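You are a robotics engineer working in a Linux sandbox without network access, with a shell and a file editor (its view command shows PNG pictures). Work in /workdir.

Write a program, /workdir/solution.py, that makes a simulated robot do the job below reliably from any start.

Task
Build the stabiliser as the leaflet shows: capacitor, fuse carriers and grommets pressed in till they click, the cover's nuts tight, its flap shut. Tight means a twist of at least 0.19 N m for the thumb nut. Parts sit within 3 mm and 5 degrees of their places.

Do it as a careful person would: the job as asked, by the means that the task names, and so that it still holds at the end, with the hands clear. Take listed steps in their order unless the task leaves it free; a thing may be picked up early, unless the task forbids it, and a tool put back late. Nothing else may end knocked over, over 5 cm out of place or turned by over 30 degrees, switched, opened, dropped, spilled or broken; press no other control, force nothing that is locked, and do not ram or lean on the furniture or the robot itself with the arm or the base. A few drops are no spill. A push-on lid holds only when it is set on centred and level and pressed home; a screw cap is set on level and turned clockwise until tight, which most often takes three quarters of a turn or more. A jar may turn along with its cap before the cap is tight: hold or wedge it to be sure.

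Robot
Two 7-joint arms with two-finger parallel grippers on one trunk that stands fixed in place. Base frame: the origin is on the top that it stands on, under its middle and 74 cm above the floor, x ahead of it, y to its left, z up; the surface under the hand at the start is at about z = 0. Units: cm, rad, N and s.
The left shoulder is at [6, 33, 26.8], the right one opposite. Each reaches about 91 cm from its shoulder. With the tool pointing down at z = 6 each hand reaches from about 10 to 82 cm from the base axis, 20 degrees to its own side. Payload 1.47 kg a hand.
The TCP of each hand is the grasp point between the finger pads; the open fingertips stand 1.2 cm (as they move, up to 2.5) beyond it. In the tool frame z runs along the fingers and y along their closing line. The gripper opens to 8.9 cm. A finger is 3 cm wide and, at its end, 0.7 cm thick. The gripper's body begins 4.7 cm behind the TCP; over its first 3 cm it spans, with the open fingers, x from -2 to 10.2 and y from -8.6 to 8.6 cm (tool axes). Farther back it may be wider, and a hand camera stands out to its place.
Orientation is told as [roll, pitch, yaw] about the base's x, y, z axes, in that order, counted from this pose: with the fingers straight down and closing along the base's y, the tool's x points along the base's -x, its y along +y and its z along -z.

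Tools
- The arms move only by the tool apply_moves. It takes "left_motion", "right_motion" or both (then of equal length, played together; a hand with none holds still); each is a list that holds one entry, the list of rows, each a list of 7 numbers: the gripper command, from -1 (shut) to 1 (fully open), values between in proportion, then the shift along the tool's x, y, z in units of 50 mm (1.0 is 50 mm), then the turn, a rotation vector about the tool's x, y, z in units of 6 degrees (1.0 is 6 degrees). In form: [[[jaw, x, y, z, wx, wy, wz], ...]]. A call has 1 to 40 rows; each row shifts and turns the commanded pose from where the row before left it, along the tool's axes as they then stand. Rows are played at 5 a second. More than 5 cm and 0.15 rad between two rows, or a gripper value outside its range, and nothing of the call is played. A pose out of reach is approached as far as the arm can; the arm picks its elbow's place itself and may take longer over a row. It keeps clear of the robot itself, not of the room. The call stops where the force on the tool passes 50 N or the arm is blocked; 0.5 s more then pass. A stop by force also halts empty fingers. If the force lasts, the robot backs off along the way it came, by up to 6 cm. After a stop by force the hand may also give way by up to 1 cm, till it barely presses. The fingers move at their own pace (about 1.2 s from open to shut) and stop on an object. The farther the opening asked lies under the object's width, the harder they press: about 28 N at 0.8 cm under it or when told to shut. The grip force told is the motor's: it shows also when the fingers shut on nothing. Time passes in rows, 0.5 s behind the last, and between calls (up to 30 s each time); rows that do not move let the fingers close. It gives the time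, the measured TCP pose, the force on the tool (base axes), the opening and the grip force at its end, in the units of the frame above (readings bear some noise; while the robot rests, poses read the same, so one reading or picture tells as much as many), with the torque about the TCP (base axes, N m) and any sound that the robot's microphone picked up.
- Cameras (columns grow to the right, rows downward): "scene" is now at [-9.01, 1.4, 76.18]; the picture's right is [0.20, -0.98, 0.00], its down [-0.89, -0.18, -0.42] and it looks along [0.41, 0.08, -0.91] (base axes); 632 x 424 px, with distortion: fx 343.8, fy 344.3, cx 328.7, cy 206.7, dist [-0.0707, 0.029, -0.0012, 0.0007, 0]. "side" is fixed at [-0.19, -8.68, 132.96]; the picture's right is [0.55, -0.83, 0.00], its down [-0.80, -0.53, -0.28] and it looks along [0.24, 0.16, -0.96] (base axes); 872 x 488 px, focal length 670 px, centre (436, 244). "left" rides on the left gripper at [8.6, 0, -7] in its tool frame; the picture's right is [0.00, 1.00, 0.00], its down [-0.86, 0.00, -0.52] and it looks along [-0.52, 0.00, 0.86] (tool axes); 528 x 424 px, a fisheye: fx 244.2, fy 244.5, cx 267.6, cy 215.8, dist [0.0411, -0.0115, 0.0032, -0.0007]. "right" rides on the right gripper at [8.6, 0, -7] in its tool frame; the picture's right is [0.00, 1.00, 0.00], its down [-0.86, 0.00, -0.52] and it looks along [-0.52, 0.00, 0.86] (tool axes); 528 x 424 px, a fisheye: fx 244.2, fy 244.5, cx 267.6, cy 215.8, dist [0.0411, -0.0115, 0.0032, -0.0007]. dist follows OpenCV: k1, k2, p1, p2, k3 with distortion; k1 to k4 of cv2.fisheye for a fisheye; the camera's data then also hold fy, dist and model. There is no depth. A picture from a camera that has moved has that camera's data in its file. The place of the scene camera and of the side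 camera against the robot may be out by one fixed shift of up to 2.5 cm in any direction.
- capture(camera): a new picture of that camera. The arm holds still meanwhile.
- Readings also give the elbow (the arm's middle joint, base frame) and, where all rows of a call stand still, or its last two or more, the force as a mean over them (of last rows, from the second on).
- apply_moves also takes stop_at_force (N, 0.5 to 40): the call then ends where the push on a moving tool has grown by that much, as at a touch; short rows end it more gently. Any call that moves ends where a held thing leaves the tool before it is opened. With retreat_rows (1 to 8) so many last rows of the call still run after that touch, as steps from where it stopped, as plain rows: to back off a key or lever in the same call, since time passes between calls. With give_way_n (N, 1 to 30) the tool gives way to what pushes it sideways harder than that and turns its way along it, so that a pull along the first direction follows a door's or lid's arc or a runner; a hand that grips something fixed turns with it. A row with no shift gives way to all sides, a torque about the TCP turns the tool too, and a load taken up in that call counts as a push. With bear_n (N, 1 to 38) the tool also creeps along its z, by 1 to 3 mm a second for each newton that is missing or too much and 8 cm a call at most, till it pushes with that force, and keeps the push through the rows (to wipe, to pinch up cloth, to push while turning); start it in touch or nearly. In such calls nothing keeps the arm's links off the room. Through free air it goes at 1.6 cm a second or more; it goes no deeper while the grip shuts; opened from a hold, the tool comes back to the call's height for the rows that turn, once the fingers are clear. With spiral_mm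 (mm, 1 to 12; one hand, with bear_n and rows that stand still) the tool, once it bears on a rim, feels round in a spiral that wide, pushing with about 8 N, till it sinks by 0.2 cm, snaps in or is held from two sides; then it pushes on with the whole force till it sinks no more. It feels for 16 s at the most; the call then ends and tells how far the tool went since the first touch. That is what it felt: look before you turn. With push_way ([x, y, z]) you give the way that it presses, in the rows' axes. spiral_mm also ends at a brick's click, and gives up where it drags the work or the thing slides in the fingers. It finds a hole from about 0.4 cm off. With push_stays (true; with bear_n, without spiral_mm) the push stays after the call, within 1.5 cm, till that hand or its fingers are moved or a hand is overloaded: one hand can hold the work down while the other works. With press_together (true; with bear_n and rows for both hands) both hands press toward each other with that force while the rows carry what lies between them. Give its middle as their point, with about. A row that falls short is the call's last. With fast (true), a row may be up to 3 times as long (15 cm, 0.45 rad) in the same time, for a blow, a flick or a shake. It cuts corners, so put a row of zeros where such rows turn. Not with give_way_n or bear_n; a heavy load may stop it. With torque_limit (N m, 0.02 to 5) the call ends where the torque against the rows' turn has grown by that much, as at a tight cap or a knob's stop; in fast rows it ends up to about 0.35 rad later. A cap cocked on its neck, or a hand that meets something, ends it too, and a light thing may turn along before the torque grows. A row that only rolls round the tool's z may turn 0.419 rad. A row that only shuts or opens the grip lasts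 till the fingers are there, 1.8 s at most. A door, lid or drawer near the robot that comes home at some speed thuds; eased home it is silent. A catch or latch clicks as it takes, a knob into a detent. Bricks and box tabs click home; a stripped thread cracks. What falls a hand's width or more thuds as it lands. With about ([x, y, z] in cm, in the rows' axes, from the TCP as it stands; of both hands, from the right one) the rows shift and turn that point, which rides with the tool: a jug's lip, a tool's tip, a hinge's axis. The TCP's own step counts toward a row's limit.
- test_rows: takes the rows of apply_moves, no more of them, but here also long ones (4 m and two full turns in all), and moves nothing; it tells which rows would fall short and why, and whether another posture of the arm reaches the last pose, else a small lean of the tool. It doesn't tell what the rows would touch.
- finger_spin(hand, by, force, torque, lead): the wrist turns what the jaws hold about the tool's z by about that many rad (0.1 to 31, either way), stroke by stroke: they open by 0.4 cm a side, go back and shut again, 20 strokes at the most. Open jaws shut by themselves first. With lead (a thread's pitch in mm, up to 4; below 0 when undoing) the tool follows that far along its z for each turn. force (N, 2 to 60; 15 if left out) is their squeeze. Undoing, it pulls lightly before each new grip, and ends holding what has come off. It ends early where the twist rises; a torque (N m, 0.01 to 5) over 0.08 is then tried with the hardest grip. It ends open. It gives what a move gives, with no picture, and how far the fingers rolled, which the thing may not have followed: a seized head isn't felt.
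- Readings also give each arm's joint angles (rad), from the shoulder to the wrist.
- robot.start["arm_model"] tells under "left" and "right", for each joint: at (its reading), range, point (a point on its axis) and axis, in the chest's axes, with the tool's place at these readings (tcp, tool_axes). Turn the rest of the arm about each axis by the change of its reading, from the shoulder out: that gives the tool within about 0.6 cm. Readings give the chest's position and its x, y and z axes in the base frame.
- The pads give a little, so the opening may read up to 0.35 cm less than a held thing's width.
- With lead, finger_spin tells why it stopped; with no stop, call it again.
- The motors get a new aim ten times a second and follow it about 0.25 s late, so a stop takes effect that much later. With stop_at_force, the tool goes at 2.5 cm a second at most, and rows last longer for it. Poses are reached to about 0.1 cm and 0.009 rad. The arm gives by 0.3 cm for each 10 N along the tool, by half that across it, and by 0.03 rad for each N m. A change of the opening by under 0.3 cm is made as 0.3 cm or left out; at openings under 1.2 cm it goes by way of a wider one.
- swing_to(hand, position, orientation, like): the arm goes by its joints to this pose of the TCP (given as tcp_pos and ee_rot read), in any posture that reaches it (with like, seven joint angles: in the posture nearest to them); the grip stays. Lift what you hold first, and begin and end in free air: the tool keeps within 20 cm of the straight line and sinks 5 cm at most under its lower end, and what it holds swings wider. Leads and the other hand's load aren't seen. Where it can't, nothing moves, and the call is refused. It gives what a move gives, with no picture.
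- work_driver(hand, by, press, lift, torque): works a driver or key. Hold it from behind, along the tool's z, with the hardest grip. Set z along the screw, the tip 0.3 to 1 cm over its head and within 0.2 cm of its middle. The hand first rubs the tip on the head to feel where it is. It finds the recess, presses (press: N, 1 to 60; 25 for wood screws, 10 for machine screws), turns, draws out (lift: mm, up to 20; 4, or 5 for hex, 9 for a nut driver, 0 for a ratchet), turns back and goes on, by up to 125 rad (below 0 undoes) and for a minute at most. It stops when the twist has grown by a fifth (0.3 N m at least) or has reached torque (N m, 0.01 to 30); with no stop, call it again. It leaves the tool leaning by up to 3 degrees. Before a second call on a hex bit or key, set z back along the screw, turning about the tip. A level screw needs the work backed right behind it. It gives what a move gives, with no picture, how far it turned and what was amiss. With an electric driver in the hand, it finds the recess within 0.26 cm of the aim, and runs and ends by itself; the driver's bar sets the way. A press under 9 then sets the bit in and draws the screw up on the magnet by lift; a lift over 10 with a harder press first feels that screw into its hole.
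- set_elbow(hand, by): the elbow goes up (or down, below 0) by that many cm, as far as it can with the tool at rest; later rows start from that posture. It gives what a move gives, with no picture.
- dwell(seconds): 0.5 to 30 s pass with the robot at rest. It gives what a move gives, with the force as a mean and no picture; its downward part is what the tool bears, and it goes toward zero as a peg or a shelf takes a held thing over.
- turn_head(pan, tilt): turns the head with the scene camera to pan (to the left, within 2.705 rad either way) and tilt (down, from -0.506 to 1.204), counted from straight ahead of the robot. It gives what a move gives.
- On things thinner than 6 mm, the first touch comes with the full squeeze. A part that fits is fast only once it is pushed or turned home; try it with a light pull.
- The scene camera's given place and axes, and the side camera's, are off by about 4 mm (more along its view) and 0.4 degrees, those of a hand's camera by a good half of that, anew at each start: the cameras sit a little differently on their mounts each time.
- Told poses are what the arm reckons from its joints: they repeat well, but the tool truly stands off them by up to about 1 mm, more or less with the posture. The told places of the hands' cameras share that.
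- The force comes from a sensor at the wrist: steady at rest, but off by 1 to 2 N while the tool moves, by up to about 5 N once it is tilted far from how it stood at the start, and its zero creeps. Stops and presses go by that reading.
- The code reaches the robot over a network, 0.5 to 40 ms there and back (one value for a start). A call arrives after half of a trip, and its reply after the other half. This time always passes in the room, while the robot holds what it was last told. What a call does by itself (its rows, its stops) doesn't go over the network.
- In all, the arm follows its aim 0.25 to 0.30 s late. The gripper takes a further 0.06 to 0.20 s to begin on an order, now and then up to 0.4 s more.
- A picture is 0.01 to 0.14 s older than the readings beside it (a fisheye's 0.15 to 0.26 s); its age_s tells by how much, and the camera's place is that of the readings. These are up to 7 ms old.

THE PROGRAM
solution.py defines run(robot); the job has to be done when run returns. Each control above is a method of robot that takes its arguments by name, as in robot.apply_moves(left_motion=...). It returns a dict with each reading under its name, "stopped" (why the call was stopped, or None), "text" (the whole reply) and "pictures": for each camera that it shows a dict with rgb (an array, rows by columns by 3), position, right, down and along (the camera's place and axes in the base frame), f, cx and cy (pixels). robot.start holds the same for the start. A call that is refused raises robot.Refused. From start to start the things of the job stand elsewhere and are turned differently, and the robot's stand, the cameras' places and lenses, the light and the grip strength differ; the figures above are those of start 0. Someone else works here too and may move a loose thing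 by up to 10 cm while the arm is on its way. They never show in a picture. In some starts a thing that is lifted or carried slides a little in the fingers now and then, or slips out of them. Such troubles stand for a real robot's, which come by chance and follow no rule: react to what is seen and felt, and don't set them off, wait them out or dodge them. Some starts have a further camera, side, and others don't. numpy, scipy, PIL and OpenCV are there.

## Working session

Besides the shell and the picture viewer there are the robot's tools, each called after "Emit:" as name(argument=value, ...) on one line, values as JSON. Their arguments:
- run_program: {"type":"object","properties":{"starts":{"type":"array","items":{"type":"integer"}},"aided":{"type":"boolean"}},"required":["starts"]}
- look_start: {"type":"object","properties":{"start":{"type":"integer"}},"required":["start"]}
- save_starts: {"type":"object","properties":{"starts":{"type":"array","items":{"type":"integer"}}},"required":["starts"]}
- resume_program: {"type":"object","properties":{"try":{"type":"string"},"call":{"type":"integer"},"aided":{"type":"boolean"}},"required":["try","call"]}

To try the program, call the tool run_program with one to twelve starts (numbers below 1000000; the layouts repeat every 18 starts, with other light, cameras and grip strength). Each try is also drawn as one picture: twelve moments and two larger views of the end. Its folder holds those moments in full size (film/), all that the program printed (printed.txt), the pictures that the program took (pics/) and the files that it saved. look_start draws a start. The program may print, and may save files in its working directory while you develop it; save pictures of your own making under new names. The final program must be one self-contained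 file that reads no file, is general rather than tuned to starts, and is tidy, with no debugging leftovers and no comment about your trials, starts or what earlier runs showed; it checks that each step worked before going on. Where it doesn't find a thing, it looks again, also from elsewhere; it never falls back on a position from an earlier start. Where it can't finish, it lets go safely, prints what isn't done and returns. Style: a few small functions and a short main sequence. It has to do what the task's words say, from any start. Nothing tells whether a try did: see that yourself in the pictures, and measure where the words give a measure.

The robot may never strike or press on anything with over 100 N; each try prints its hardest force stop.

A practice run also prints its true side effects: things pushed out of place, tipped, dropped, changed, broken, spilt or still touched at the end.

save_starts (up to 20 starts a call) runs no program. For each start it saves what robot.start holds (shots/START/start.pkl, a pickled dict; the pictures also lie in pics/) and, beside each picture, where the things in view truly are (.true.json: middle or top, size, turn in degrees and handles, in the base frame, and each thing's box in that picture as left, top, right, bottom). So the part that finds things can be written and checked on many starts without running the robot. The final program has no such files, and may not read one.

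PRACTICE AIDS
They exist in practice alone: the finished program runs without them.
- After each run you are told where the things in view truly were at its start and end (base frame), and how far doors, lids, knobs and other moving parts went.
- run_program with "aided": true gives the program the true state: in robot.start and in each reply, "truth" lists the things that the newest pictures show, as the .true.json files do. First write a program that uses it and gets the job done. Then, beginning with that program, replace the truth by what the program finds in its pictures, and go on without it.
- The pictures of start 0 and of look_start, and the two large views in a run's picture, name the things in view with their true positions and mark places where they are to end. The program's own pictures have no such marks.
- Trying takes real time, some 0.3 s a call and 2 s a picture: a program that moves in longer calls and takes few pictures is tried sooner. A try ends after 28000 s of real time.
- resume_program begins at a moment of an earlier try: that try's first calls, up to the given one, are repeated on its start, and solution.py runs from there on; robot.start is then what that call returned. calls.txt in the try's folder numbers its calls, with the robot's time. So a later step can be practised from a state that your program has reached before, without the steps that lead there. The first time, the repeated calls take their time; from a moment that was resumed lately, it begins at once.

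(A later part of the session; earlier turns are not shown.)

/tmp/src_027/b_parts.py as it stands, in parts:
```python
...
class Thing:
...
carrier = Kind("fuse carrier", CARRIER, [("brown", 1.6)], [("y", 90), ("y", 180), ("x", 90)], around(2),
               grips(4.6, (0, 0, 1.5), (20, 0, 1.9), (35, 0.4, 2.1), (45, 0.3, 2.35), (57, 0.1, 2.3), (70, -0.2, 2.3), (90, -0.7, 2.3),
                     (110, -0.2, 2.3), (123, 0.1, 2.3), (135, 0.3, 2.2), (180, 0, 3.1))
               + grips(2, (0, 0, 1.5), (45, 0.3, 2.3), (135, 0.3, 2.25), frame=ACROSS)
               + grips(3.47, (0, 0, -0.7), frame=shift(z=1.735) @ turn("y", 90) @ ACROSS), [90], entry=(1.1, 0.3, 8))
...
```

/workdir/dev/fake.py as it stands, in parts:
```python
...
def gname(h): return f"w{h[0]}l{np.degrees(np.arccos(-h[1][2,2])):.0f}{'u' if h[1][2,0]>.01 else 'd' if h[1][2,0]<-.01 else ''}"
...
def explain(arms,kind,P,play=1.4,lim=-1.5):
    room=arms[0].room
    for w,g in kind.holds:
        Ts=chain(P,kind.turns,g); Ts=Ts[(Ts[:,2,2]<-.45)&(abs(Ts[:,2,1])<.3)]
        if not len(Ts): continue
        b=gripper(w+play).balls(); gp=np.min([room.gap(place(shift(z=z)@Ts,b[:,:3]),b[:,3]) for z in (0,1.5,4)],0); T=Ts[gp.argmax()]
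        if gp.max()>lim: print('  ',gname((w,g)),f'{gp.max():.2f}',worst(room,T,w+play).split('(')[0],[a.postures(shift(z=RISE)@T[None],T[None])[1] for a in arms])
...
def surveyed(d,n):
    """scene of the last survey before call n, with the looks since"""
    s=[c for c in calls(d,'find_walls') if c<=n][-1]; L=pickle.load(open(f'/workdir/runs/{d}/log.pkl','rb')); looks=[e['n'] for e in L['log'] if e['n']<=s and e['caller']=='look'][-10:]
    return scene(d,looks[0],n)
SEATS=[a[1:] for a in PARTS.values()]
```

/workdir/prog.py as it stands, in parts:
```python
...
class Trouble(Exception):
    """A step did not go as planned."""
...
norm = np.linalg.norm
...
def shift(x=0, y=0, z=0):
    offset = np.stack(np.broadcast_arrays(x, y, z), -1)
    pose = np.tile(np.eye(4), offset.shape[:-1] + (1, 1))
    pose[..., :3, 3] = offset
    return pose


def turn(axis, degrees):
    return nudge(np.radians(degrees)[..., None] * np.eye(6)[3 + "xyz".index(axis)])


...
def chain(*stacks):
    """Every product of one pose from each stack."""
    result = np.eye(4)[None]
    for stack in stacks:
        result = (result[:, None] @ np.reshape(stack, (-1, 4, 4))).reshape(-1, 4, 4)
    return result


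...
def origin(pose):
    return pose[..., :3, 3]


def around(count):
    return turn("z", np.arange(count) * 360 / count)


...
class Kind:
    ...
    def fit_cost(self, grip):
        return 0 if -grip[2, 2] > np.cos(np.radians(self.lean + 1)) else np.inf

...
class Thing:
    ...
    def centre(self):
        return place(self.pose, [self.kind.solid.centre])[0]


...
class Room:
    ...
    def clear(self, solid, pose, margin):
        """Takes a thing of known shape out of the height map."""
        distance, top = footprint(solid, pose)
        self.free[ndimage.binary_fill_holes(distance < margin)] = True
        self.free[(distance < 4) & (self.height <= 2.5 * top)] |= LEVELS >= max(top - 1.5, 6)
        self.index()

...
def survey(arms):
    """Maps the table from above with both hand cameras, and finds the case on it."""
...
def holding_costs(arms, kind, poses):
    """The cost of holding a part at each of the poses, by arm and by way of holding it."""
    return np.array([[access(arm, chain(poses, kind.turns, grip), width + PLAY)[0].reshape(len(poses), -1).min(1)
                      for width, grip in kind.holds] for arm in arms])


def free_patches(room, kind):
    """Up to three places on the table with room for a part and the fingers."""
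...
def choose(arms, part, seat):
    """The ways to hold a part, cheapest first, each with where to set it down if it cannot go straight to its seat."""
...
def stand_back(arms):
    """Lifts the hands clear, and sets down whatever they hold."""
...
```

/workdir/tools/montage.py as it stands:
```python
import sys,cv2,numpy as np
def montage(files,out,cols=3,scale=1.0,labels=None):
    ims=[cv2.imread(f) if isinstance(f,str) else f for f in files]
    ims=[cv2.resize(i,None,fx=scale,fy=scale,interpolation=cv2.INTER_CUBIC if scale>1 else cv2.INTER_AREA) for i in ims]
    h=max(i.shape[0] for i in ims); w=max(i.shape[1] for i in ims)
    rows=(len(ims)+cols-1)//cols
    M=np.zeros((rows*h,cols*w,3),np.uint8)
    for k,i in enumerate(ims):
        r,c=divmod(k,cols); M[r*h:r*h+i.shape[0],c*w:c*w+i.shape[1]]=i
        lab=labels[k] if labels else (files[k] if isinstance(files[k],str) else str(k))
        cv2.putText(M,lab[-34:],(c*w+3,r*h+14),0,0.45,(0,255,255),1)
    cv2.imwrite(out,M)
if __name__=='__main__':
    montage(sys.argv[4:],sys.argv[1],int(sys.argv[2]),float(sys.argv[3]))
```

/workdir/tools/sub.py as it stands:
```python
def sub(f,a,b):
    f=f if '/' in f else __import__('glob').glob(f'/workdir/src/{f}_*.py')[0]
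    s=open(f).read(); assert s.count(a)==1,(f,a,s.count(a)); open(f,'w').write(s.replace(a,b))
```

```bash
cd /workdir; awk '/STEP press_in fuse carrier call 255/,0' runs/028_start63/log.txt | grep -E "refine .* fuse|choose|snatch|TROUBLE|stop_at_force': 3|REFUSED|met|STOP" | sed -E 's/stopped in row.*//; s/moved=.*truth/truth/' | cut -c1-200 | head -60
```

```text
  refine [0.0s] fuse carrier c=[34.62  8.48  1.73] yaw=-163.4 up=[ 0. -0. -1.] share=0.67 truth [34.6, 8.5, 1.8] yaw 17.0 tilt 180
  choose [2.8s] NONE
  TROUBLE NoWay no arm can get there < ['first_of', 'approach', 'pick']
  snatches [6.7s] SNATCH 4.4 right w3.3; 4.4 left w3.3; 4.5 right w3.8
#273 apply r t=493.2 p=[37.2, -3.32, 2.83] F=[-0.3, -0.5, 0.4] w=2.01  {'stop_at_force': 3} STOP 
  refine [0.0s] fuse carrier c=[36.98 -4.3   1.73] yaw=-15.5 up=[ 0.  0. -1.] share=0.76 truth [36.9, -4.3, 1.8] yaw -15.0 tilt 180
  choose [2.4s] NONE
  TROUBLE NoWay no arm can get there < ['first_of', 'approach', 'pick']
  snatches [14.1s] SNATCH 2.7 right w2.0; 2.7 left w2.0; 3.0 left w2.0
#291 apply r t=541.8 p=[37.17, -3.43, 3.22] F=[-0.4, -0.4, 0.3] w=2.01  {'stop_at_force': 3} STOP 
  refine [0.0s] fuse carrier c=[36.99 -4.13  1.73] yaw=164.3 up=[ 0.  0. -1.] share=0.66 truth [37.0, -4.0, 1.8] yaw -15.0 tilt 180
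  choose [2.7s] NONE
  TROUBLE NoWay no arm can get there < ['first_of', 'approach', 'pick']
  snatches [17.0s] SNATCH 2.5 right w2.0; 2.7 left w2.0; 3.0 right w2.0
#309 apply r t=594.0 p=[36.99, -4.01, 3.27] F=[-0.5, -0.4, -0.1] w=2.01  {'stop_at_force': 3} STOP 
  refine [0.0s] fuse carrier c=[37.01 -3.99  1.73] yaw=164.8 up=[ 0. -0. -1.] share=0.68 truth [37.0, -3.9, 1.8] yaw -15.0 tilt 180
  choose [2.5s] NONE
  TROUBLE NoWay no arm can get there < ['first_of', 'approach', 'pick']
  snatches [16.2s] SNATCH 2.5 right w1.9; 2.7 left w1.9; 3.0 right w1.9
#327 apply r t=645.5 p=[36.94, -4.08, 3.18] F=[-0.5, -0.4, 0.2] w=2.01  {'stop_at_force': 3} STOP 
  refine [0.0s] fuse carrier c=[36.97 -4.01  1.73] yaw=-15.3 up=[-0.  0. -1.] share=0.66 truth [37.0, -3.9, 1.8] yaw -15.0 tilt 180
  choose [2.0s] NONE
  TROUBLE NoWay no arm can get there < ['first_of', 'approach', 'pick']
  snatches [12.0s] SNATCH 2.5 right w2.0; 2.7 left w2.0; 3.0 left w2.0
#345 apply r t=691.9 p=[37.0, -3.96, 3.2] F=[-0.3, -0.1, -0.3] w=2.01  {'stop_at_force': 3} STOP 
  refine [0.0s] fuse carrier c=[37.03 -3.92  1.73] yaw=-15.1 up=[-0.  0. -1.] share=0.67 truth [37.0, -3.8, 1.8] yaw -15.0 tilt 180
  choose [1.8s] NONE
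  TROUBLE NoWay no arm can get there < ['first_of', 'approach', 'pick']
  snatches [12.0s] SNATCH 2.5 right w1.9; 2.7 left w1.9; 3.0 right w1.9
#363 apply r t=737.5 p=[37.04, -4.0, 3.2] F=[-0.3, -0.2, 0.0] w=2.01  {'stop_at_force': 3} STOP 
  refine [0.0s] fuse carrier c=[37.07 -4.01  1.73] yaw=164.8 up=[ 0. -0. -1.] share=0.70 truth [37.1, -3.9, 1.8] yaw -15.0 tilt 180
  choose [1.7s] NONE
  TROUBLE NoWay no arm can get there < ['first_of', 'approach', 'pick']
  snatches [12.4s] SNATCH 2.5 right w1.9; 2.7 left w1.9; 3.0 right w1.9
#378 apply r t=776.2 p=[37.12, -3.99, 10.19] F=[-0.5, -0.5, -0.7] w=0.0   STOP 
  TROUBLE Trouble the part slipped out of the fingers < ['take', 'line', 'line']
  refine [0.0s] fuse carrier c=[37.02 -4.35  1.74] yaw=165.3 up=[ 0.  0. -1.] share=0.57 truth [37.0, -4.3, 1.8] yaw -14.0 tilt 180
  choose [1.9s] NONE
  TROUBLE NoWay no arm can get there < ['first_of', 'approach', 'pick']
  snatches [13.8s] SNATCH 2.6 right w2.0; 2.7 left w2.0; 2.9 right w2.0
#434 apply l t=879.8 p=[37.61, -4.16, 5.24] F=[1.2, 0.3, 0.5] w=0.24  {'stop_at_force': 6} STOP 
  TROUBLE Trouble the part slipped out of the fingers < ['take', 'line', 'line']
#445 swing_to REFUSED it found no way there; nothing moved {'position': array([16.41,  7.48, 24.21]), 'like': array([ 1.6 , -0.44, -0.5 ,  2.36,  0.03,  1.5 , -2.5 ])}
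#446 swing_to REFUSED it found no way there; nothing moved {'position': array([22.14, 10.19, 33.01]), 'like': array([ 1.32, -0.54, -0.32,  2.2 , -0.06,  1.65, -0.92])}
#447 swing_to REFUSED it found no way there; nothing moved {'position': array([17.57,  9.35, 33.35]), 'like': array([ 1.4 , -0.6 , -0.29,  2.24,  0.  ,  1.66, -1.18])}
#448 swing_to REFUSED it found no way there; nothing moved {'position': array([17.57,  9.35, 33.35]), 'like': array([ 1.4 , -0.6 , -0.29,  2.24,  0.  ,  1.66, -1.18])}
#449 swing_to REFUSED it found no way there; nothing moved {'position': array([22.14, 10.19, 33.01]), 'like': array([ 1.32, -0.54, -0.32,  2.2 , -0.06,  1.65, -0.92])}
#451 swing_to REFUSED it found no way there; nothing moved {'position': array([16.41,  7.48, 24.21]), 'like': array([ 1.6 , -0.44, -0.5 ,  2.36,  0.03,  1.5 , -2.5 ])}
#452 swing_to REFUSED it found no way there; nothing moved {'position': array([16.41,  7.48, 24.21]), 'like': array([ 1.6 , -0.44, -0.5 ,  2.36,  0.03,  1.5 , -2.5 ])}
#460 swing l t=914.0 p=[37.85, 28.38, 45.57] F=[-1.1, 1.3, 4.2] w=0.0 dq=0.31 q=[ 0.1  -0.41 -0.02  1.78  0.07  1.79 -2.04]  STOP stopped (left hand): the held thing left the tool; the commanded pose 
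  TROUBLE NoWay the arm met something < ['travel', 'travel', 'park']
  refine [0.0s] fuse carrier c=[55.68 40.12  1.95] yaw=98.3 up=[-0.   -0.31  0.95] share=0.30 truth [25.1, 1.7, 4.1] yaw -118.0 tilt 0
  refine [0.0s] fuse carrier c=[61.17 25.34  3.98] yaw=88.8 up=[ 0.09 -0.2   0.98] share=0.30 truth [25.1, 1.7, 4.1] yaw -118.0 tilt 0
  refine [0.0s] fuse carrier c=[61.02 24.54  4.18] yaw=17.4 up=[-0.94 -0.31  0.11] share=0.25 truth [25.1, 1.7, 4.1] yaw -118.0 tilt 0
  refine [0.0s] fuse carrier c=[59.39 22.93  3.94] yaw=175.3 up=[-0.29 -0.09  0.95] share=0.24 truth [25.1, 1.7, 4.1] yaw -118.0 tilt 0
  TROUBLE Trouble no fuse carrier is to be seen < ['find', 'fetch', 'press_in']
  refine [0.0s] fuse carrier c=[55.15 39.76  3.27] yaw=105.7 up=[ 0.05 -0.16  0.99] share=0.33 truth [25.1, 1.7, 4.1] yaw -118.0 tilt 0
  refine [0.0s] fuse carrier c=[59.55 23.93  4.34] yaw=118.8 up=[-0.36 -0.06  0.93] share=0.21 truth [25.1, 1.7, 4.1] yaw -118.0 tilt 0
  refine [0.0s] fuse carrier c=[ 57.26 -12.47   2.64] yaw=168.7 up=[-0.15  0.06  0.99] share=0.22 truth [25.1, 1.7, 4.1] yaw -118.0 tilt 0
  refine [0.0s] fuse carrier c=[ 56.77 -11.43   5.36] yaw=-3.1 up=[ 0.25 -0.06 -0.97] share=0.20 truth [25.1, 1.7, 4.1] yaw -118.0 tilt 0
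```

```bash
cd /workdir; sed -n '/^def grips/,/^class Thing/p' src/b_parts.py | head -48; cat > /tmp/t1.py <<'E'
from fake import *
d='028_start63'
room,arms,vs=surveyed(d,298)
P=Thing(carrier,shift(37,-4,3.47)@turn('z',-15)@turn('y',180)); room.clear(carrier.solid,P.pose,.9)
explain(arms,carrier,P.pose[None],play=1.0,lim=-1.5)
print(holding_costs(arms,carrier,P.pose[None])[:,:,0])
poses = chain(free_patches(room, carrier), around(8), carrier.stands)
print(holding_costs(arms,carrier,poses).min(2))
print([gname(h) for h in carrier.holds])
E
tools/py /tmp/t1.py; grep -h -B1 "slipped out" runs/02[4-8]*/log.txt | grep -o "w=[0-9.-]*" | sort | uniq -c | tr '\n' ' '
```

```text
def grips(width, *ways, frame=np.eye(4)):
    """Ways to hold a part, as its width and the tool's pose on it. Each way names the tool's lean and where the fingertips are."""
    return [(width, frame @ shift(x, 0, z) @ turn("y", lean) @ DOWN @ turn("z", roll) @ shift(z=-fingertip(width)))
            for lean, x, z in ways for roll in (0, 180)]


class Kind:
    """A kind of thing: its shape, its telling colours with their heights, and how it may lie and be held.

    Its turns leave it as it is. Its entry is how far it stays above its seat if it misses, how much deeper it surely
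    goes if not, and the force to feel that with."""

    def __init__(self, name, solid, signs, lying=(), turns=around(1), holds=(), stands=(0,), lean=45, entry=None):
        self.name, self.solid, self.signs, self.turns, self.holds = name, solid, signs, turns, holds
        self.lean, self.entry, self.size = lean, entry, norm(solid.corners[0] - solid.centre)
        self.rough = Solid(*[piece for piece, half in zip(solid.pieces, np.sort(solid.half)) if half[1] * half[2] > 0.004 * self.size ** 2])
        self.strokes = [shape.edges(0.1 * self.size ** 0.6) for shape in (solid, self.rough)]
        self.rests, self.stands = self.on_table([("y", 0), *lying]), self.on_table([("y", angle) for angle in stands])

    def on_table(self, ways):
        centred = np.array([turn(*way) for way in ways]) @ shift(*-self.solid.centre)
        return shift(z=-place(centred, self.solid.corners)[..., 2].min(1)) @ centred

    def fit_cost(self, grip):
        return 0 if -grip[2, 2] > np.cos(np.radians(self.lean + 1)) else np.inf

    def joined(self, part, seat):
        """This kind with a part in it."""
        pieces = [(colour if part is cover else "any", low + origin(seat), high + origin(seat), is_round)
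                  for colour, low, high, is_round in part.solid.pieces]
        signs, holds = ([("white", 6.8)], [(width, seat @ grip) for width, grip in part.holds]) if part is cover else (self.signs, self.holds)
        return Kind(self.name, Solid(*self.solid.pieces, *pieces), signs, holds=holds)


class Thing:
   w4.6l123d 0.13 0.13 ball [-1.15 -3.15  1.79  0.35] at [37.3  -7.34  0.48]  [array([inf]), array([inf])]
   w4.6l135u -0.01 -0.01 ball [ 9.  -0.  -8.   2.2] at [50.47 -7.61  2.19]  [array([inf]), array([inf])]
   w4.6l135d 0.47 0.47 ball [-1.15 -3.15  1.79  0.35] at [37.61 -7.42  0.82]  [array([inf]), array([inf])]
   w4.6l180 0.53 0.53 ball [-1.15 -3.15  1.79  0.35] at [36.7  -0.66  0.88]  [array([0.34]), array([0.42])]
   w4.6l180 0.53 0.53 ball [-1.15 -3.15  1.79  0.35] at [37.3  -7.34  0.88]  [array([0.17]), array([0.22])]
   w2l135u -0.78 -0.78 ball [ 9.  -0.  -8.   2.2] at [40.65  9.61  2.28]  [array([0.76]), array([0.37])]
   w2l135d 0.33 0.33 ball [-1.15  1.85  2.11  0.35] at [35.57 -2.18  0.68]  [array([0.58]), array([0.92])]
[[ inf  inf  inf  inf  inf  inf  inf  inf  inf  inf  inf  inf  inf  inf  inf  inf  inf  inf  inf  inf 0.39 0.39  inf  inf  inf  inf  inf 1.97  inf  inf]
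 [ inf  inf  inf  inf  inf  inf  inf  inf  inf  inf  inf  inf  inf  inf  inf  inf  inf  inf  inf  inf 0.43 0.43  inf  inf  inf  inf  inf 2.31  inf  inf]]
[[ inf  inf  inf  inf  inf 2.81  inf 1.5  0.86 0.91 0.7  0.62 0.69 0.68 0.62 0.7  0.91 0.86 1.48  inf  inf  inf  inf  inf  inf  inf  inf  inf 0.85 0.85]
 [ inf  inf  inf  inf  inf 1.89  inf 1.32 0.83 0.89 0.68 0.7  0.76 0.72 0.7  0.68 0.89 0.83 1.32  inf  inf  inf  inf  inf  inf  inf  inf  inf 0.89 0.89]]
['w4.6l0', 'w4.6l0', 'w4.6l20u', 'w4.6l20d', 'w4.6l35u', 'w4.6l35d', 'w4.6l45u', 'w4.6l45d', 'w4.6l57u', 'w4.6l57d', 'w4.6l70u', 'w4.6l70d', 'w4.6l90u', 'w4.6l90d', 'w4.6l110u', 'w4.6l110d', 'w4.6l123u', 'w4.6l123d', 'w4.6l135u', 'w4.6l135d', 'w4.6l180', 'w4.6l180', 'w2l0', 'w2l0', 'w2l45u', 'w2l45d', 'w2l135u', 'w2l135d', 'w3.47l90', 'w3.47l90']
     13 w=0.0       1 w=0.24       1 w=0.6       1 w=1.32       1 w=1.4       1 w=1.59       1 w=1.63       1 w=1.76       1 w=2.89 
```

```bash
cd /workdir; for f in runs/02[3-8]*/log.txt; do grep -B2 -A2 "slipped out" $f | grep -oE "w=[0-9.-]*|slipped|^--" | tr '\n' ' ' | sed 's/--/\n/g' | awk -v f=${f:5:11} 'NF{print f, $0}'; done | grep -v "w=0.0 slipped" | head -20
```

```text
023_start1/ w=2.79 slipped w=2.79 w=2.79 
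023_start11 w=4.24 slipped w=4.24 w=4.24 
023_start12 w=4.24 slipped w=4.24 w=4.24 
023_start12  w=6.08 slipped w=6.08 w=6.08 
023_start12  w=4.6 w=1.2 slipped w=0.0 w=0.0 
023_start12  w=4.6 w=3.04 slipped w=0.0 w=0.0 
023_start14 w=2.81 slipped w=2.81 w=2.81 
023_start16 w=6.08 slipped w=6.08 w=6.08 
023_start17 w=6.08 slipped w=6.08 w=6.08 
023_start17  w=4.61 w=2.24 slipped w=0.0 w=0.0 
023_start7/ w=6.08 slipped w=6.08 w=6.08 
023_start7/  w=2.8 slipped w=2.8 w=2.8 
023_start7/  w=2.76 slipped w=2.76 w=2.76 
023_start8/ w=4.2 slipped w=4.2 w=4.2 
023_start8/  w=6.07 slipped w=6.07 w=6.07 
023_start8/  w=6.07 slipped w=6.07 w=6.07 
024_start39 w=4.59 w=1.32 slipped w=0.0 w=0.0 
024_start45  w=4.6 w=0.6 slipped w=0.0 w=0.0 
024_start46 w=4.61 w=1.59 slipped w=0.0 w=0.0 
024_start52 w=4.6 w=1.4 slipped w=0.0 w=0.0 
```

```bash
cd /workdir; PYTHONPATH=tools python - <<'E'
from sub import sub
sub('f','''        self.width, self.force = reply[self.side + "_gripper_width"], np.array(reply[self.side + "_force"])
        if self.held and (self.width < 0.6 or "left the tool" in reply["text"]):
            self.held = None
            raise Trouble("the part slipped out of the fingers")
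''','''        before, self.width, self.force = self.width, reply[self.side + "_gripper_width"], np.array(reply[self.side + "_force"])
        if self.held and (self.width < (0.6 if before >= 0.6 else 0.1) or "left the tool" in reply["text"]):
            self.held = self.held if 0.1 < self.width < 0.6 else None
            raise Trouble("the part slipped")
''')
sub('h','''        poses = chain(free_patches(arms[0].room, kind), around(8), kind.stands)
''','''        as_it_lies = [] if part.raised else [shift(*-part.centre[:2]) @ part.pose]
        poses = chain(free_patches(arms[0].room, kind), around(8), [*kind.stands, *as_it_lies])
''')
sub('i','''    if arms[0].room.setbacks % 2 == 0:
''','''    if room.setbacks % 2 == 0 and (room.setbacks or not room.seated):
''')
sub('i','''    stand_back(arms)
    survey(arms)
''','''    room = arms[0].room
    stand_back(arms)
    survey(arms)
''')
E
grep -n "def __init__" -A16 src/f_arm.py | sed -n 1,40p | grep -n "self.held\|take\|width"; for s in 63 64; do grep -B7 "met something <.*pick" runs/028_start$s/log.txt | grep -E "refine|apply|choose" | sed -E 's/stopped in row (.).*/\1/; s/moved=.*truth/truth/' | cut -c1-190; done; grep -B9 "missed" runs/028_start{54,63,68,71}/log.txt -h| grep -E "refine|apply" | sed -E 's/stopped in row (.).*/\1/; s/moved=.*truth/truth/' | cut -c1-150
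```

```text
17:31-        self.held, self.source = None, None
  choose [2.8s] 6.1 right w4.6 lean90 cam-1.0 [35.77 -2.77  0.97]; 6.1 right w4.6 lean110 cam0.9 [35.77 -2.77  0.97]; 6.2 right w4.6 lean110 cam-0.9 [35.77 -2.77  0.97]; 6.6 right w4.6 lean9
  refine [0.1s] fuse carrier c=[36.82  3.31  0.97] yaw=35.7 up=[-1. -0. -0.] share=0.59 truth [36.8, 3.4, 1.0] yaw -170.0 tilt 90
#153 apply r t=248.5 p=[36.35, 3.6, 7.58] F=[-0.2, -0.5, -0.2] w=5.61    
#154 apply r t=251.0 p=[36.5, 3.86, 4.34] F=[0.0, -1.3, 1.8] w=5.64  {'stop_at_force': 8} STOP 9
  choose [2.6s] 8.8 right w4.6 lean90 cam1.0 [27.27 16.    0.97]; 8.8 right w3.47 lean90 cam0.0 [27.27 16.    0.97]; 9.1 left w4.6 lean90 cam1.0 [27.27 16.    0.97]; 9.2 right w3.47 lean90 c
  refine [0.0s] fuse carrier c=[ 47.85 -14.48   0.97] yaw=39.0 up=[-1. -0. -0.] share=0.64 truth [47.8, -14.5, 1.0] yaw 102.0 tilt 90
#141 apply r t=256.9 p=[47.39, -14.85, 7.5] F=[-0.1, 0.3, 0.4] w=5.64    
#142 apply r t=259.7 p=[47.56, -14.66, 3.36] F=[-1.4, -0.8, 4.6] w=5.72  {'stop_at_force': 8} STOP 1
  choose [2.3s] 8.1 right w3.47 lean90 cam-0.0 [27.27 16.    0.97]; 8.2 right w3.47 lean90 cam0.0 [27.27 16.    0.97]; 8.9 left w4.6 lean123 cam0.8 [30.23 17.23  0.97]; 9.1 left w3.47 lean90
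  refine [0.0s] fuse carrier c=[ 44.16 -18.69   0.97] yaw=146.4 up=[-1.  0. -0.] share=0.52 truth [44.2, -18.7, 1.0] yaw -138.0 tilt 90
#193 apply r t=333.6 p=[44.11, -18.68, 7.63] F=[0.0, 0.3, 0.4] w=4.48    
#194 apply r t=336.2 p=[44.18, -18.64, 3.54] F=[-0.2, -0.1, 0.9] w=4.48  {'stop_at_force': 8} STOP 9
  refine [0.0s] fuse carrier c=[21.2  38.49  0.97] yaw=-92.8 up=[-1. -0. -0.] share=0.59 truth [21.2, 38.6, 1.0] yaw -146.0 tilt 90
#145 apply l t=253.0 p=[22.22, 39.28, 7.97] F=[-0.4, -0.1, 0.4] w=5.61    
#146 apply l t=255.7 p=[22.34, 39.25, 2.88] F=[-0.4, -0.2, 0.3] w=5.61  {'stop_at_force': 8}  
#147 apply l t=257.9 p=[22.35, 39.25, 2.9] F=[-0.4, -0.2, 0.1] w=0.0    
#148 apply l t=260.0 p=[22.36, 39.26, 2.91] F=[-0.3, -0.3, 0.2] w=5.58    
  refine [0.1s] capacitor c=[21.1  16.97  2.25] yaw=33.0 up=[ 0. -0.  1.] share=0.88 truth [21.1, 17.0, 2.3] yaw -44.0 tilt 0
#71 apply r t=113.6 p=[21.13, 17.01, 10.25] F=[-0.2, -0.1, -0.2] w=3.71    
#72 apply r t=116.4 p=[21.08, 16.9, 5.36] F=[-0.3, 0.0, -0.3] w=3.71  {'stop_at_force': 8}  
#73 apply r t=118.2 p=[21.08, 16.9, 5.36] F=[-0.4, -0.1, -0.4] w=0.0    
#74 apply r t=120.0 p=[21.08, 16.9, 5.35] F=[-0.3, 0.0, -0.3] w=3.81    
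  refine [0.1s] capacitor c=[37.22  5.81  2.25] yaw=5.2 up=[0. 0. 1.] share=0.83 truth [37.3, 5.8, 2.3] yaw -100.0 tilt 0
#114 apply r t=177.8 p=[37.17, 5.77, 10.28] F=[0.0, 0.4, 0.2] w=3.74    
#115 apply r t=180.5 p=[37.33, 5.85, 5.25] F=[-0.1, 0.0, 0.0] w=3.74  {'stop_at_force': 8}  
#116 apply r t=182.2 p=[37.33, 5.85, 5.25] F=[-0.3, 0.2, 0.0] w=0.0    
#117 apply r t=184.0 p=[37.33, 5.85, 5.25] F=[-0.3, 0.1, 0.2] w=3.81    
  refine [0.0s] grommet c=[35.4   5.18  1.2 ] yaw=131.3 up=[0. 0. 1.] share=0.80 truth [35.4, 5.2, 1.2] yaw -49.0 tilt 0
#292 apply l t=582.9 p=[35.38, 5.18, 8.17] F=[0.3, -0.3, 0.8] w=2.27    
#293 apply l t=585.6 p=[35.38, 5.12, 3.17] F=[0.3, -0.1, 0.7] w=2.27  {'stop_at_force': 8}  
#294 apply l t=587.4 p=[35.38, 5.12, 3.17] F=[0.3, -0.2, 0.8] w=0.0    
#295 apply l t=588.9 p=[35.38, 5.12, 3.17] F=[0.2, -0.1, 0.8] w=2.27    
```

```bash
cd /workdir; sed -n '/^class Arm/,/def take/p' src/f_arm.py | tail -9
```

```text
        self.link, centres, self.radii = map(np.array, zip(*rods))
        self.centres = place(inv(self.frames(np.zeros(7))[self.link]), centres[:, None])
        self.held, self.source = None, None
        self.take(robot.start)
        self.opening, self.home = self.width, self.joints
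        room.fixtures.append(Solid(disc("white", *self.points[0, :2], 6.5, (0, 1.5)), disc("white", *self.points[0, :2], 5.2, (0, 20))))
        self.eye, self.mount, self.calibrated = inv(self.pose) @ View(robot.start["pictures"][side]).told, np.eye(4), False

    def take(self, reply):
```

```bash
cd /workdir; sed -i 's/self.held, self.source = None, None$/self.held, self.source, self.width = None, None, 0/' src/f_arm.py; cat > /tmp/t1.py <<'E'
from fake import *
import time
d='028_start63'
room,arms,vs=surveyed(d,298)
P=Thing(carrier,shift(37,-4,3.47)@turn('z',-15)@turn('y',180)); room.clear(carrier.solid,P.pose,.9); t=time.time()
for c,a,h,T in choose(arms,P,room.unit.pose@SEATS[2][1]): print(c,a.side,gname(h),T[:3].round(1).tolist())
print(time.time()-t)
E
tools/py /tmp/t1.py; python tools/build.py
```

```text
3.1216046810150146
```

```bash
cd /workdir; cat > /tmp/t1.py <<'E'
from fake import *
import time
d='028_start63'
room,arms,vs=surveyed(d,298)
P=Thing(carrier,shift(37,-4,3.47)@turn('z',-15)@turn('y',180)); room.clear(carrier.solid,P.pose,.9); t=time.time()
pa=free_patches(room,carrier); print(origin(pa))
poses = chain(pa, around(8), [shift(*-P.centre[:2])@P.pose])
H=holding_costs(arms,carrier,poses).min(2).min(0); print([(gname(h),round(c,1)) for h,c in zip(carrier.holds,H) if c<99])
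poses = chain(pa, around(8), carrier.stands)
H=holding_costs(arms,carrier,poses).min(2).min(0); print([(gname(h),round(c,1)) for h,c in zip(carrier.holds,H) if c<99])
explain(arms,carrier,poses[:8],play=1,lim=-.8)
E
tools/py /tmp/t1.py | cut -c1-400
```

```text
[[ 17. -24.   0.]
 [ 37.  -4.   0.]
 [ 17.  20.   0.]]
[('w4.6l123d', np.float64(2.7)), ('w4.6l135d', np.float64(1.3)), ('w4.6l180', np.float64(0.4)), ('w4.6l180', np.float64(0.4)), ('w2l135u', np.float64(2.5)), ('w2l135d', np.float64(1.7))]
[('w4.6l35d', np.float64(1.9)), ('w4.6l45d', np.float64(1.3)), ('w4.6l57u', np.float64(0.8)), ('w4.6l57d', np.float64(0.9)), ('w4.6l70u', np.float64(0.7)), ('w4.6l70d', np.float64(0.6)), ('w4.6l90u', np.float64(0.7)), ('w4.6l90d', np.float64(0.7)), ('w4.6l110u', np.float64(0.6)), ('w4.6l110d', np.float64(0.7)), ('w4.6l123u', np.float64(0.9)), ('w4.6l123d', np.float64(0.8)), ('w4.6l135u', np.float6
   w4.6l35d 0.37 0.37 ball [-1.15  3.15  1.79  0.35] at [ 13.75 -25.21   0.72]  [array([inf]), array([inf])]
   w4.6l45u -0.01 -0.01 ball [ 9.  -0.  -8.   2.2] at [ 27.09 -13.91   2.19]  [array([0.69]), array([0.28])]
   w4.6l45d 0.47 0.47 ball [-1.15 -3.15  1.79  0.35] at [ 20.49 -24.96   0.82]  [array([0.52]), array([2.61])]
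   w4.6l57u 0.52 0.52 ball [ 1.15 -3.15  1.79  0.35] at [ 16.05 -20.5    0.87]  [array([0.62]), array([0.8])]
   w4.6l57d 0.52 0.52 ball [-1.15  3.15  1.79  0.35] at [ 18.81 -20.85   0.87]  [array([1.06]), array([1.37])]
   w4.6l70u 0.50 0.50 ball [ 1.15 -3.15  1.79  0.35] at [ 18.82 -20.85   0.85]  [array([0.46]), array([inf])]
   w4.6l70d 0.50 0.50 ball [-1.15  3.15  1.79  0.35] at [ 18.82 -20.85   0.85]  [array([inf]), array([inf])]
   w4.6l90u 0.43 0.43 ball [-1.15 -3.15  1.79  0.35] at [ 16.42 -20.85   0.78]  [array([inf]), array([inf])]
   w4.6l90d 0.43 0.43 ball [-1.15  3.15  1.79  0.35] at [ 18.71 -20.85   0.78]  [array([inf]), array([inf])]
   w4.6l110u 0.50 0.50 ball [-1.15 -3.15  1.79  0.35] at [ 13.85 -24.69   0.85]  [array([inf]), array([inf])]
   w4.6l110d 0.50 0.50 ball [1.15 3.15 1.79 0.35] at [ 13.85 -24.69   0.85]  [array([inf]), array([inf])]
   w4.6l123u 0.52 0.52 ball [-1.15 -3.15  1.79  0.35] at [ 15.25 -26.71   0.87]  [array([1.27]), array([inf])]
   w4.6l123d 0.52 0.52 ball [1.15 3.15 1.79 0.35] at [ 15.25 -26.71   0.87]  [array([1.21]), array([inf])]
   w4.6l135u 0.47 0.47 ball [-1.15 -3.15  1.79  0.35] at [ 15.27 -26.73   0.82]  [array([inf]), array([1.39])]
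   w4.6l135d -0.01 -0.01 ball [ 9.  -0.  -8.   2.2] at [ 26.32 -14.68   2.19]  [array([0.69]), array([0.35])]
   w3.47l90 0.37 0.37 ball [ 1.15 -2.59  1.97  0.35] at [ 14.41 -22.85   0.72]  [array([inf]), array([inf])]
   w3.47l90 0.37 0.37 ball [-1.15 -2.59  1.97  0.35] at [ 19.59 -22.85   0.72]  [array([inf]), array([inf])]
```

```bash
cd /workdir; cat > /tmp/t1.py <<'E'
from fake import *
import time
d='028_start63'
room,arms,vs=surveyed(d,298)
P=Thing(carrier,shift(37,-4,3.47)@turn('z',-15)@turn('y',180)); room.clear(carrier.solid,P.pose,.9); t=time.time()
kind=carrier; seat=room.unit.pose@SEATS[2][1]; print(P.raised)
sh=lambda H:print([(gname(h),float(round(c,1))) for h,c in zip(carrier.holds,H) if c<99])
seating = holding_costs(arms, kind, seat[None]) + np.array([kind.fit_cost(grip) for _, grip in kind.holds])[:, None]; sh(seating.min((0,2)))
poses = chain(free_patches(room, kind), around(8), [*kind.stands, shift(*-P.centre[:2])@P.pose])
staging = holding_costs(arms, kind, poses); sh(staging[:,:,0::2].min((0,2))); sh(staging[:,:,1::2].min((0,2)))
onward = (staging + seating).min((0, 1)); print(onward)
onward = np.minimum(onward, (staging + (staging + onward).min(2, keepdims=True)).min((0, 1)) + 2); print(onward)
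E
tools/py /tmp/t1.py | cut -c1-600
```

```text
False
[('w4.6l0', 0.3), ('w4.6l0', 0.3), ('w4.6l20u', 0.7), ('w4.6l20d', 0.4), ('w4.6l35u', 0.9), ('w4.6l35d', 0.6), ('w4.6l45u', 1.7), ('w4.6l45d', 1.6)]
[('w4.6l35d', 1.9), ('w4.6l45d', 1.3), ('w4.6l57u', 0.8), ('w4.6l57d', 0.9), ('w4.6l70u', 0.7), ('w4.6l70d', 0.6), ('w4.6l90u', 0.7), ('w4.6l90d', 0.7), ('w4.6l110u', 0.6), ('w4.6l110d', 0.7), ('w4.6l123u', 0.9), ('w4.6l123d', 0.8), ('w4.6l135u', 1.3), ('w3.47l90', 0.8), ('w3.47l90', 0.8)]
[('w4.6l123d', 2.7), ('w4.6l135d', 1.3), ('w4.6l180', 0.4), ('w4.6l180', 0.4), ('w2l135u', 2.5), ('w2l135d', 1.7)]
[4.03  inf 3.51  inf  inf  inf 5.61  inf  inf  inf  inf  inf  inf  inf 4.    inf  inf  inf 4.4   inf  inf  inf  inf  inf  inf  inf  inf  inf 3.34  inf 2.73  inf 2.54
  inf 4.3   inf  inf  inf  inf  inf  inf  inf  inf  inf 5.18  inf  inf  inf]
[ 4.03   inf  3.51   inf  7.82   inf  5.61   inf  8.     inf  8.17   inf  8.79   inf  4.     inf  6.19   inf  4.4    inf  6.35   inf  6.44   inf  6.23   inf  6.25   inf
  3.34   inf  2.73   inf  2.54 10.31  4.3    inf  7.69   inf  8.53   inf  6.8  10.31  6.93   inf  5.18   inf  7.18   inf]
```

```bash
cd /workdir; cat >> /tmp/t1.py <<'E'
print(staging[:,20:22][:,:,np.isfinite(onward)&(np.arange(48)%2==1)]); print(staging[:,17,1::2]); print(staging[:,20,1::2]); print(holding_costs(arms,kind,P.pose[None])[:,20:22,0]); print(choose(arms,P,seat))
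E
tools/py /tmp/t1.py | cut -c1-600 | tail -18
```

```text
[('w4.6l35d', 1.9), ('w4.6l45d', 1.3), ('w4.6l57u', 0.8), ('w4.6l57d', 0.9), ('w4.6l70u', 0.7), ('w4.6l70d', 0.6), ('w4.6l90u', 0.7), ('w4.6l90d', 0.7), ('w4.6l110u', 0.6), ('w4.6l110d', 0.7), ('w4.6l123u', 0.9), ('w4.6l123d', 0.8), ('w4.6l135u', 1.3), ('w3.47l90', 0.8), ('w3.47l90', 0.8)]
[('w4.6l123d', 2.7), ('w4.6l135d', 1.3), ('w4.6l180', 0.4), ('w4.6l180', 0.4), ('w2l135u', 2.5), ('w2l135d', 1.7)]
[4.03  inf 3.51  inf  inf  inf 5.61  inf  inf  inf  inf  inf  inf  inf 4.    inf  inf  inf 4.4   inf  inf  inf  inf  inf  inf  inf  inf  inf 3.34  inf 2.73  inf 2.54
  inf 4.3   inf  inf  inf  inf  inf  inf  inf  inf  inf 5.18  inf  inf  inf]
[ 4.03   inf  3.51   inf  7.82   inf  5.61   inf  8.     inf  8.17   inf  8.79   inf  4.     inf  6.19   inf  4.4    inf  6.35   inf  6.44   inf  6.23   inf  6.25   inf
  3.34   inf  2.73   inf  2.54 10.31  4.3    inf  7.69   inf  8.53   inf  6.8  10.31  6.93   inf  5.18   inf  7.18   inf]
[[[inf inf]
  [inf inf]]

 [[inf inf]
  [inf inf]]]
[[ inf  inf  inf  inf  inf  inf  inf  inf  inf  inf  inf  inf  inf  inf  inf  inf 3.43  inf  inf  inf 3.43  inf  inf  inf]
 [ inf  inf  inf  inf  inf  inf  inf  inf  inf  inf  inf  inf  inf  inf  inf  inf 2.73  inf  inf  inf 2.73  inf  inf  inf]]
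[[ inf  inf  inf  inf  inf  inf  inf  inf 0.39 0.4  0.44 0.49 0.39 0.4  0.44 0.49  inf  inf  inf  inf  inf  inf  inf  inf]
 [ inf  inf  inf  inf  inf  inf  inf  inf 0.43 0.57 0.51 0.46 0.43 0.57 0.51 0.46  inf  inf  inf  inf  inf  inf  inf  inf]]
[[0.39 0.39]
 [0.43 0.43]]
[]
```

```bash
cd /workdir; PYTHONPATH=tools python - <<'E'
from sub import sub
sub('b','(123, 0.1, 2.3), (135, 0.3, 2.2), (180','(123, 0.1, 2.3), (130, 0.25, 2.15), (180')
sub('h','''    merit, chosen = np.minimum(space, kind.size + 8) - 0.05 * norm(patches - [30, 0, 0], axis=1), []
''','''    cramp = np.maximum(26 - np.min([norm(patches[:, :2] - solid.centre[:2], axis=1) for solid in room.fixtures], 0), 0)
    merit, chosen = np.minimum(space, kind.size + 8) - 0.05 * norm(patches - [30, 0, 0], axis=1) - 0.4 * cramp, []
''')
sub('h','with room for a part and the fingers."""','with room for a part and the fingers, not too near to the robot."""')
E
cat > /tmp/t1.py <<'E'
from fake import *
import time
for d,n in [('028_start63',298),('028_start57',135),('028_start64',135),('028_start71',100),('027_start41',135),('027_start42',140),('028_start54',240)]:
    room,arms,vs=surveyed(d,n); pa=free_patches(room,carrier); print(d,origin(pa)[:,:2].tolist())
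    seat=room.unit.pose@SEATS[2][1]
    for kind,seat in (SEATS[0],SEATS[2],SEATS[3],SEATS[6]):
        out=[]
        for rest in kind.rests:
            P=Thing(kind,pa[0]@turn('z',-15)@rest)
            try: w=choose(arms,P,room.unit.pose@seat); out.append(f'{w[0][0]:.1f}' if w else 'NONE')
            except Trouble as e: out.append('noroom')
        print('  ',kind.name,out,end='')
    print()
E
tools/py /tmp/t1.py
```

```text
028_start63 [[37.0, -4.0], [33.0, 20.0], [17.0, -24.0]]
   capacitor ['1.4', 'NONE']   fuse carrier ['0.5', '6.1', '16.0', 'NONE']   grommet ['0.5', '6.8']   thumb nut ['1.1', '6.3', '13.6']
028_start57 [[37.0, 0.0], [41.0, -12.0], [37.0, 16.0]]
   capacitor ['1.8', 'NONE']   fuse carrier ['0.9', '7.0', '11.7', 'NONE']   grommet ['0.9', '6.9']   thumb nut ['1.5', 'NONE', '12.8']
028_start64 [[33.0, 12.0], [17.0, 12.0], [37.0, -20.0]]
   capacitor ['1.4', 'NONE']   fuse carrier ['0.9', '7.2', 'NONE', 'NONE']   grommet ['0.4', 'NONE']   thumb nut ['1.5', 'NONE', 'NONE']
028_start71 [[17.0, 12.0], [21.0, 24.0], [41.0, 8.0]]
   capacitor ['1.7', '5.9']   fuse carrier ['0.5', '3.0', '10.4', 'NONE']   grommet ['0.9', '8.1']   thumb nut ['1.1', '8.9', '15.9']
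027_start41 [[17.0, -12.0], [37.0, 24.0], [29.0, -12.0]]
   capacitor ['2.1', '6.2']   fuse carrier ['0.6', '3.3', '10.9', 'NONE']   grommet ['1.4', 'NONE']   thumb nut ['1.1', '9.9', 'NONE']
027_start42 [[33.0, 0.0], [17.0, 12.0], [41.0, 8.0]]
   capacitor ['1.5', '5.8']   fuse carrier ['0.5', '7.6', '9.9', 'NONE']   grommet ['1.4', 'NONE']   thumb nut ['1.1', '9.1', 'NONE']
028_start54 [[29.0, 24.0], [41.0, -8.0], [17.0, 24.0]]
   capacitor ['1.6', 'NONE']   fuse carrier ['0.5', '6.1', '10.9', 'NONE']   grommet ['0.5', 'NONE']   thumb nut ['1.1', '5.8', '12.6']
```

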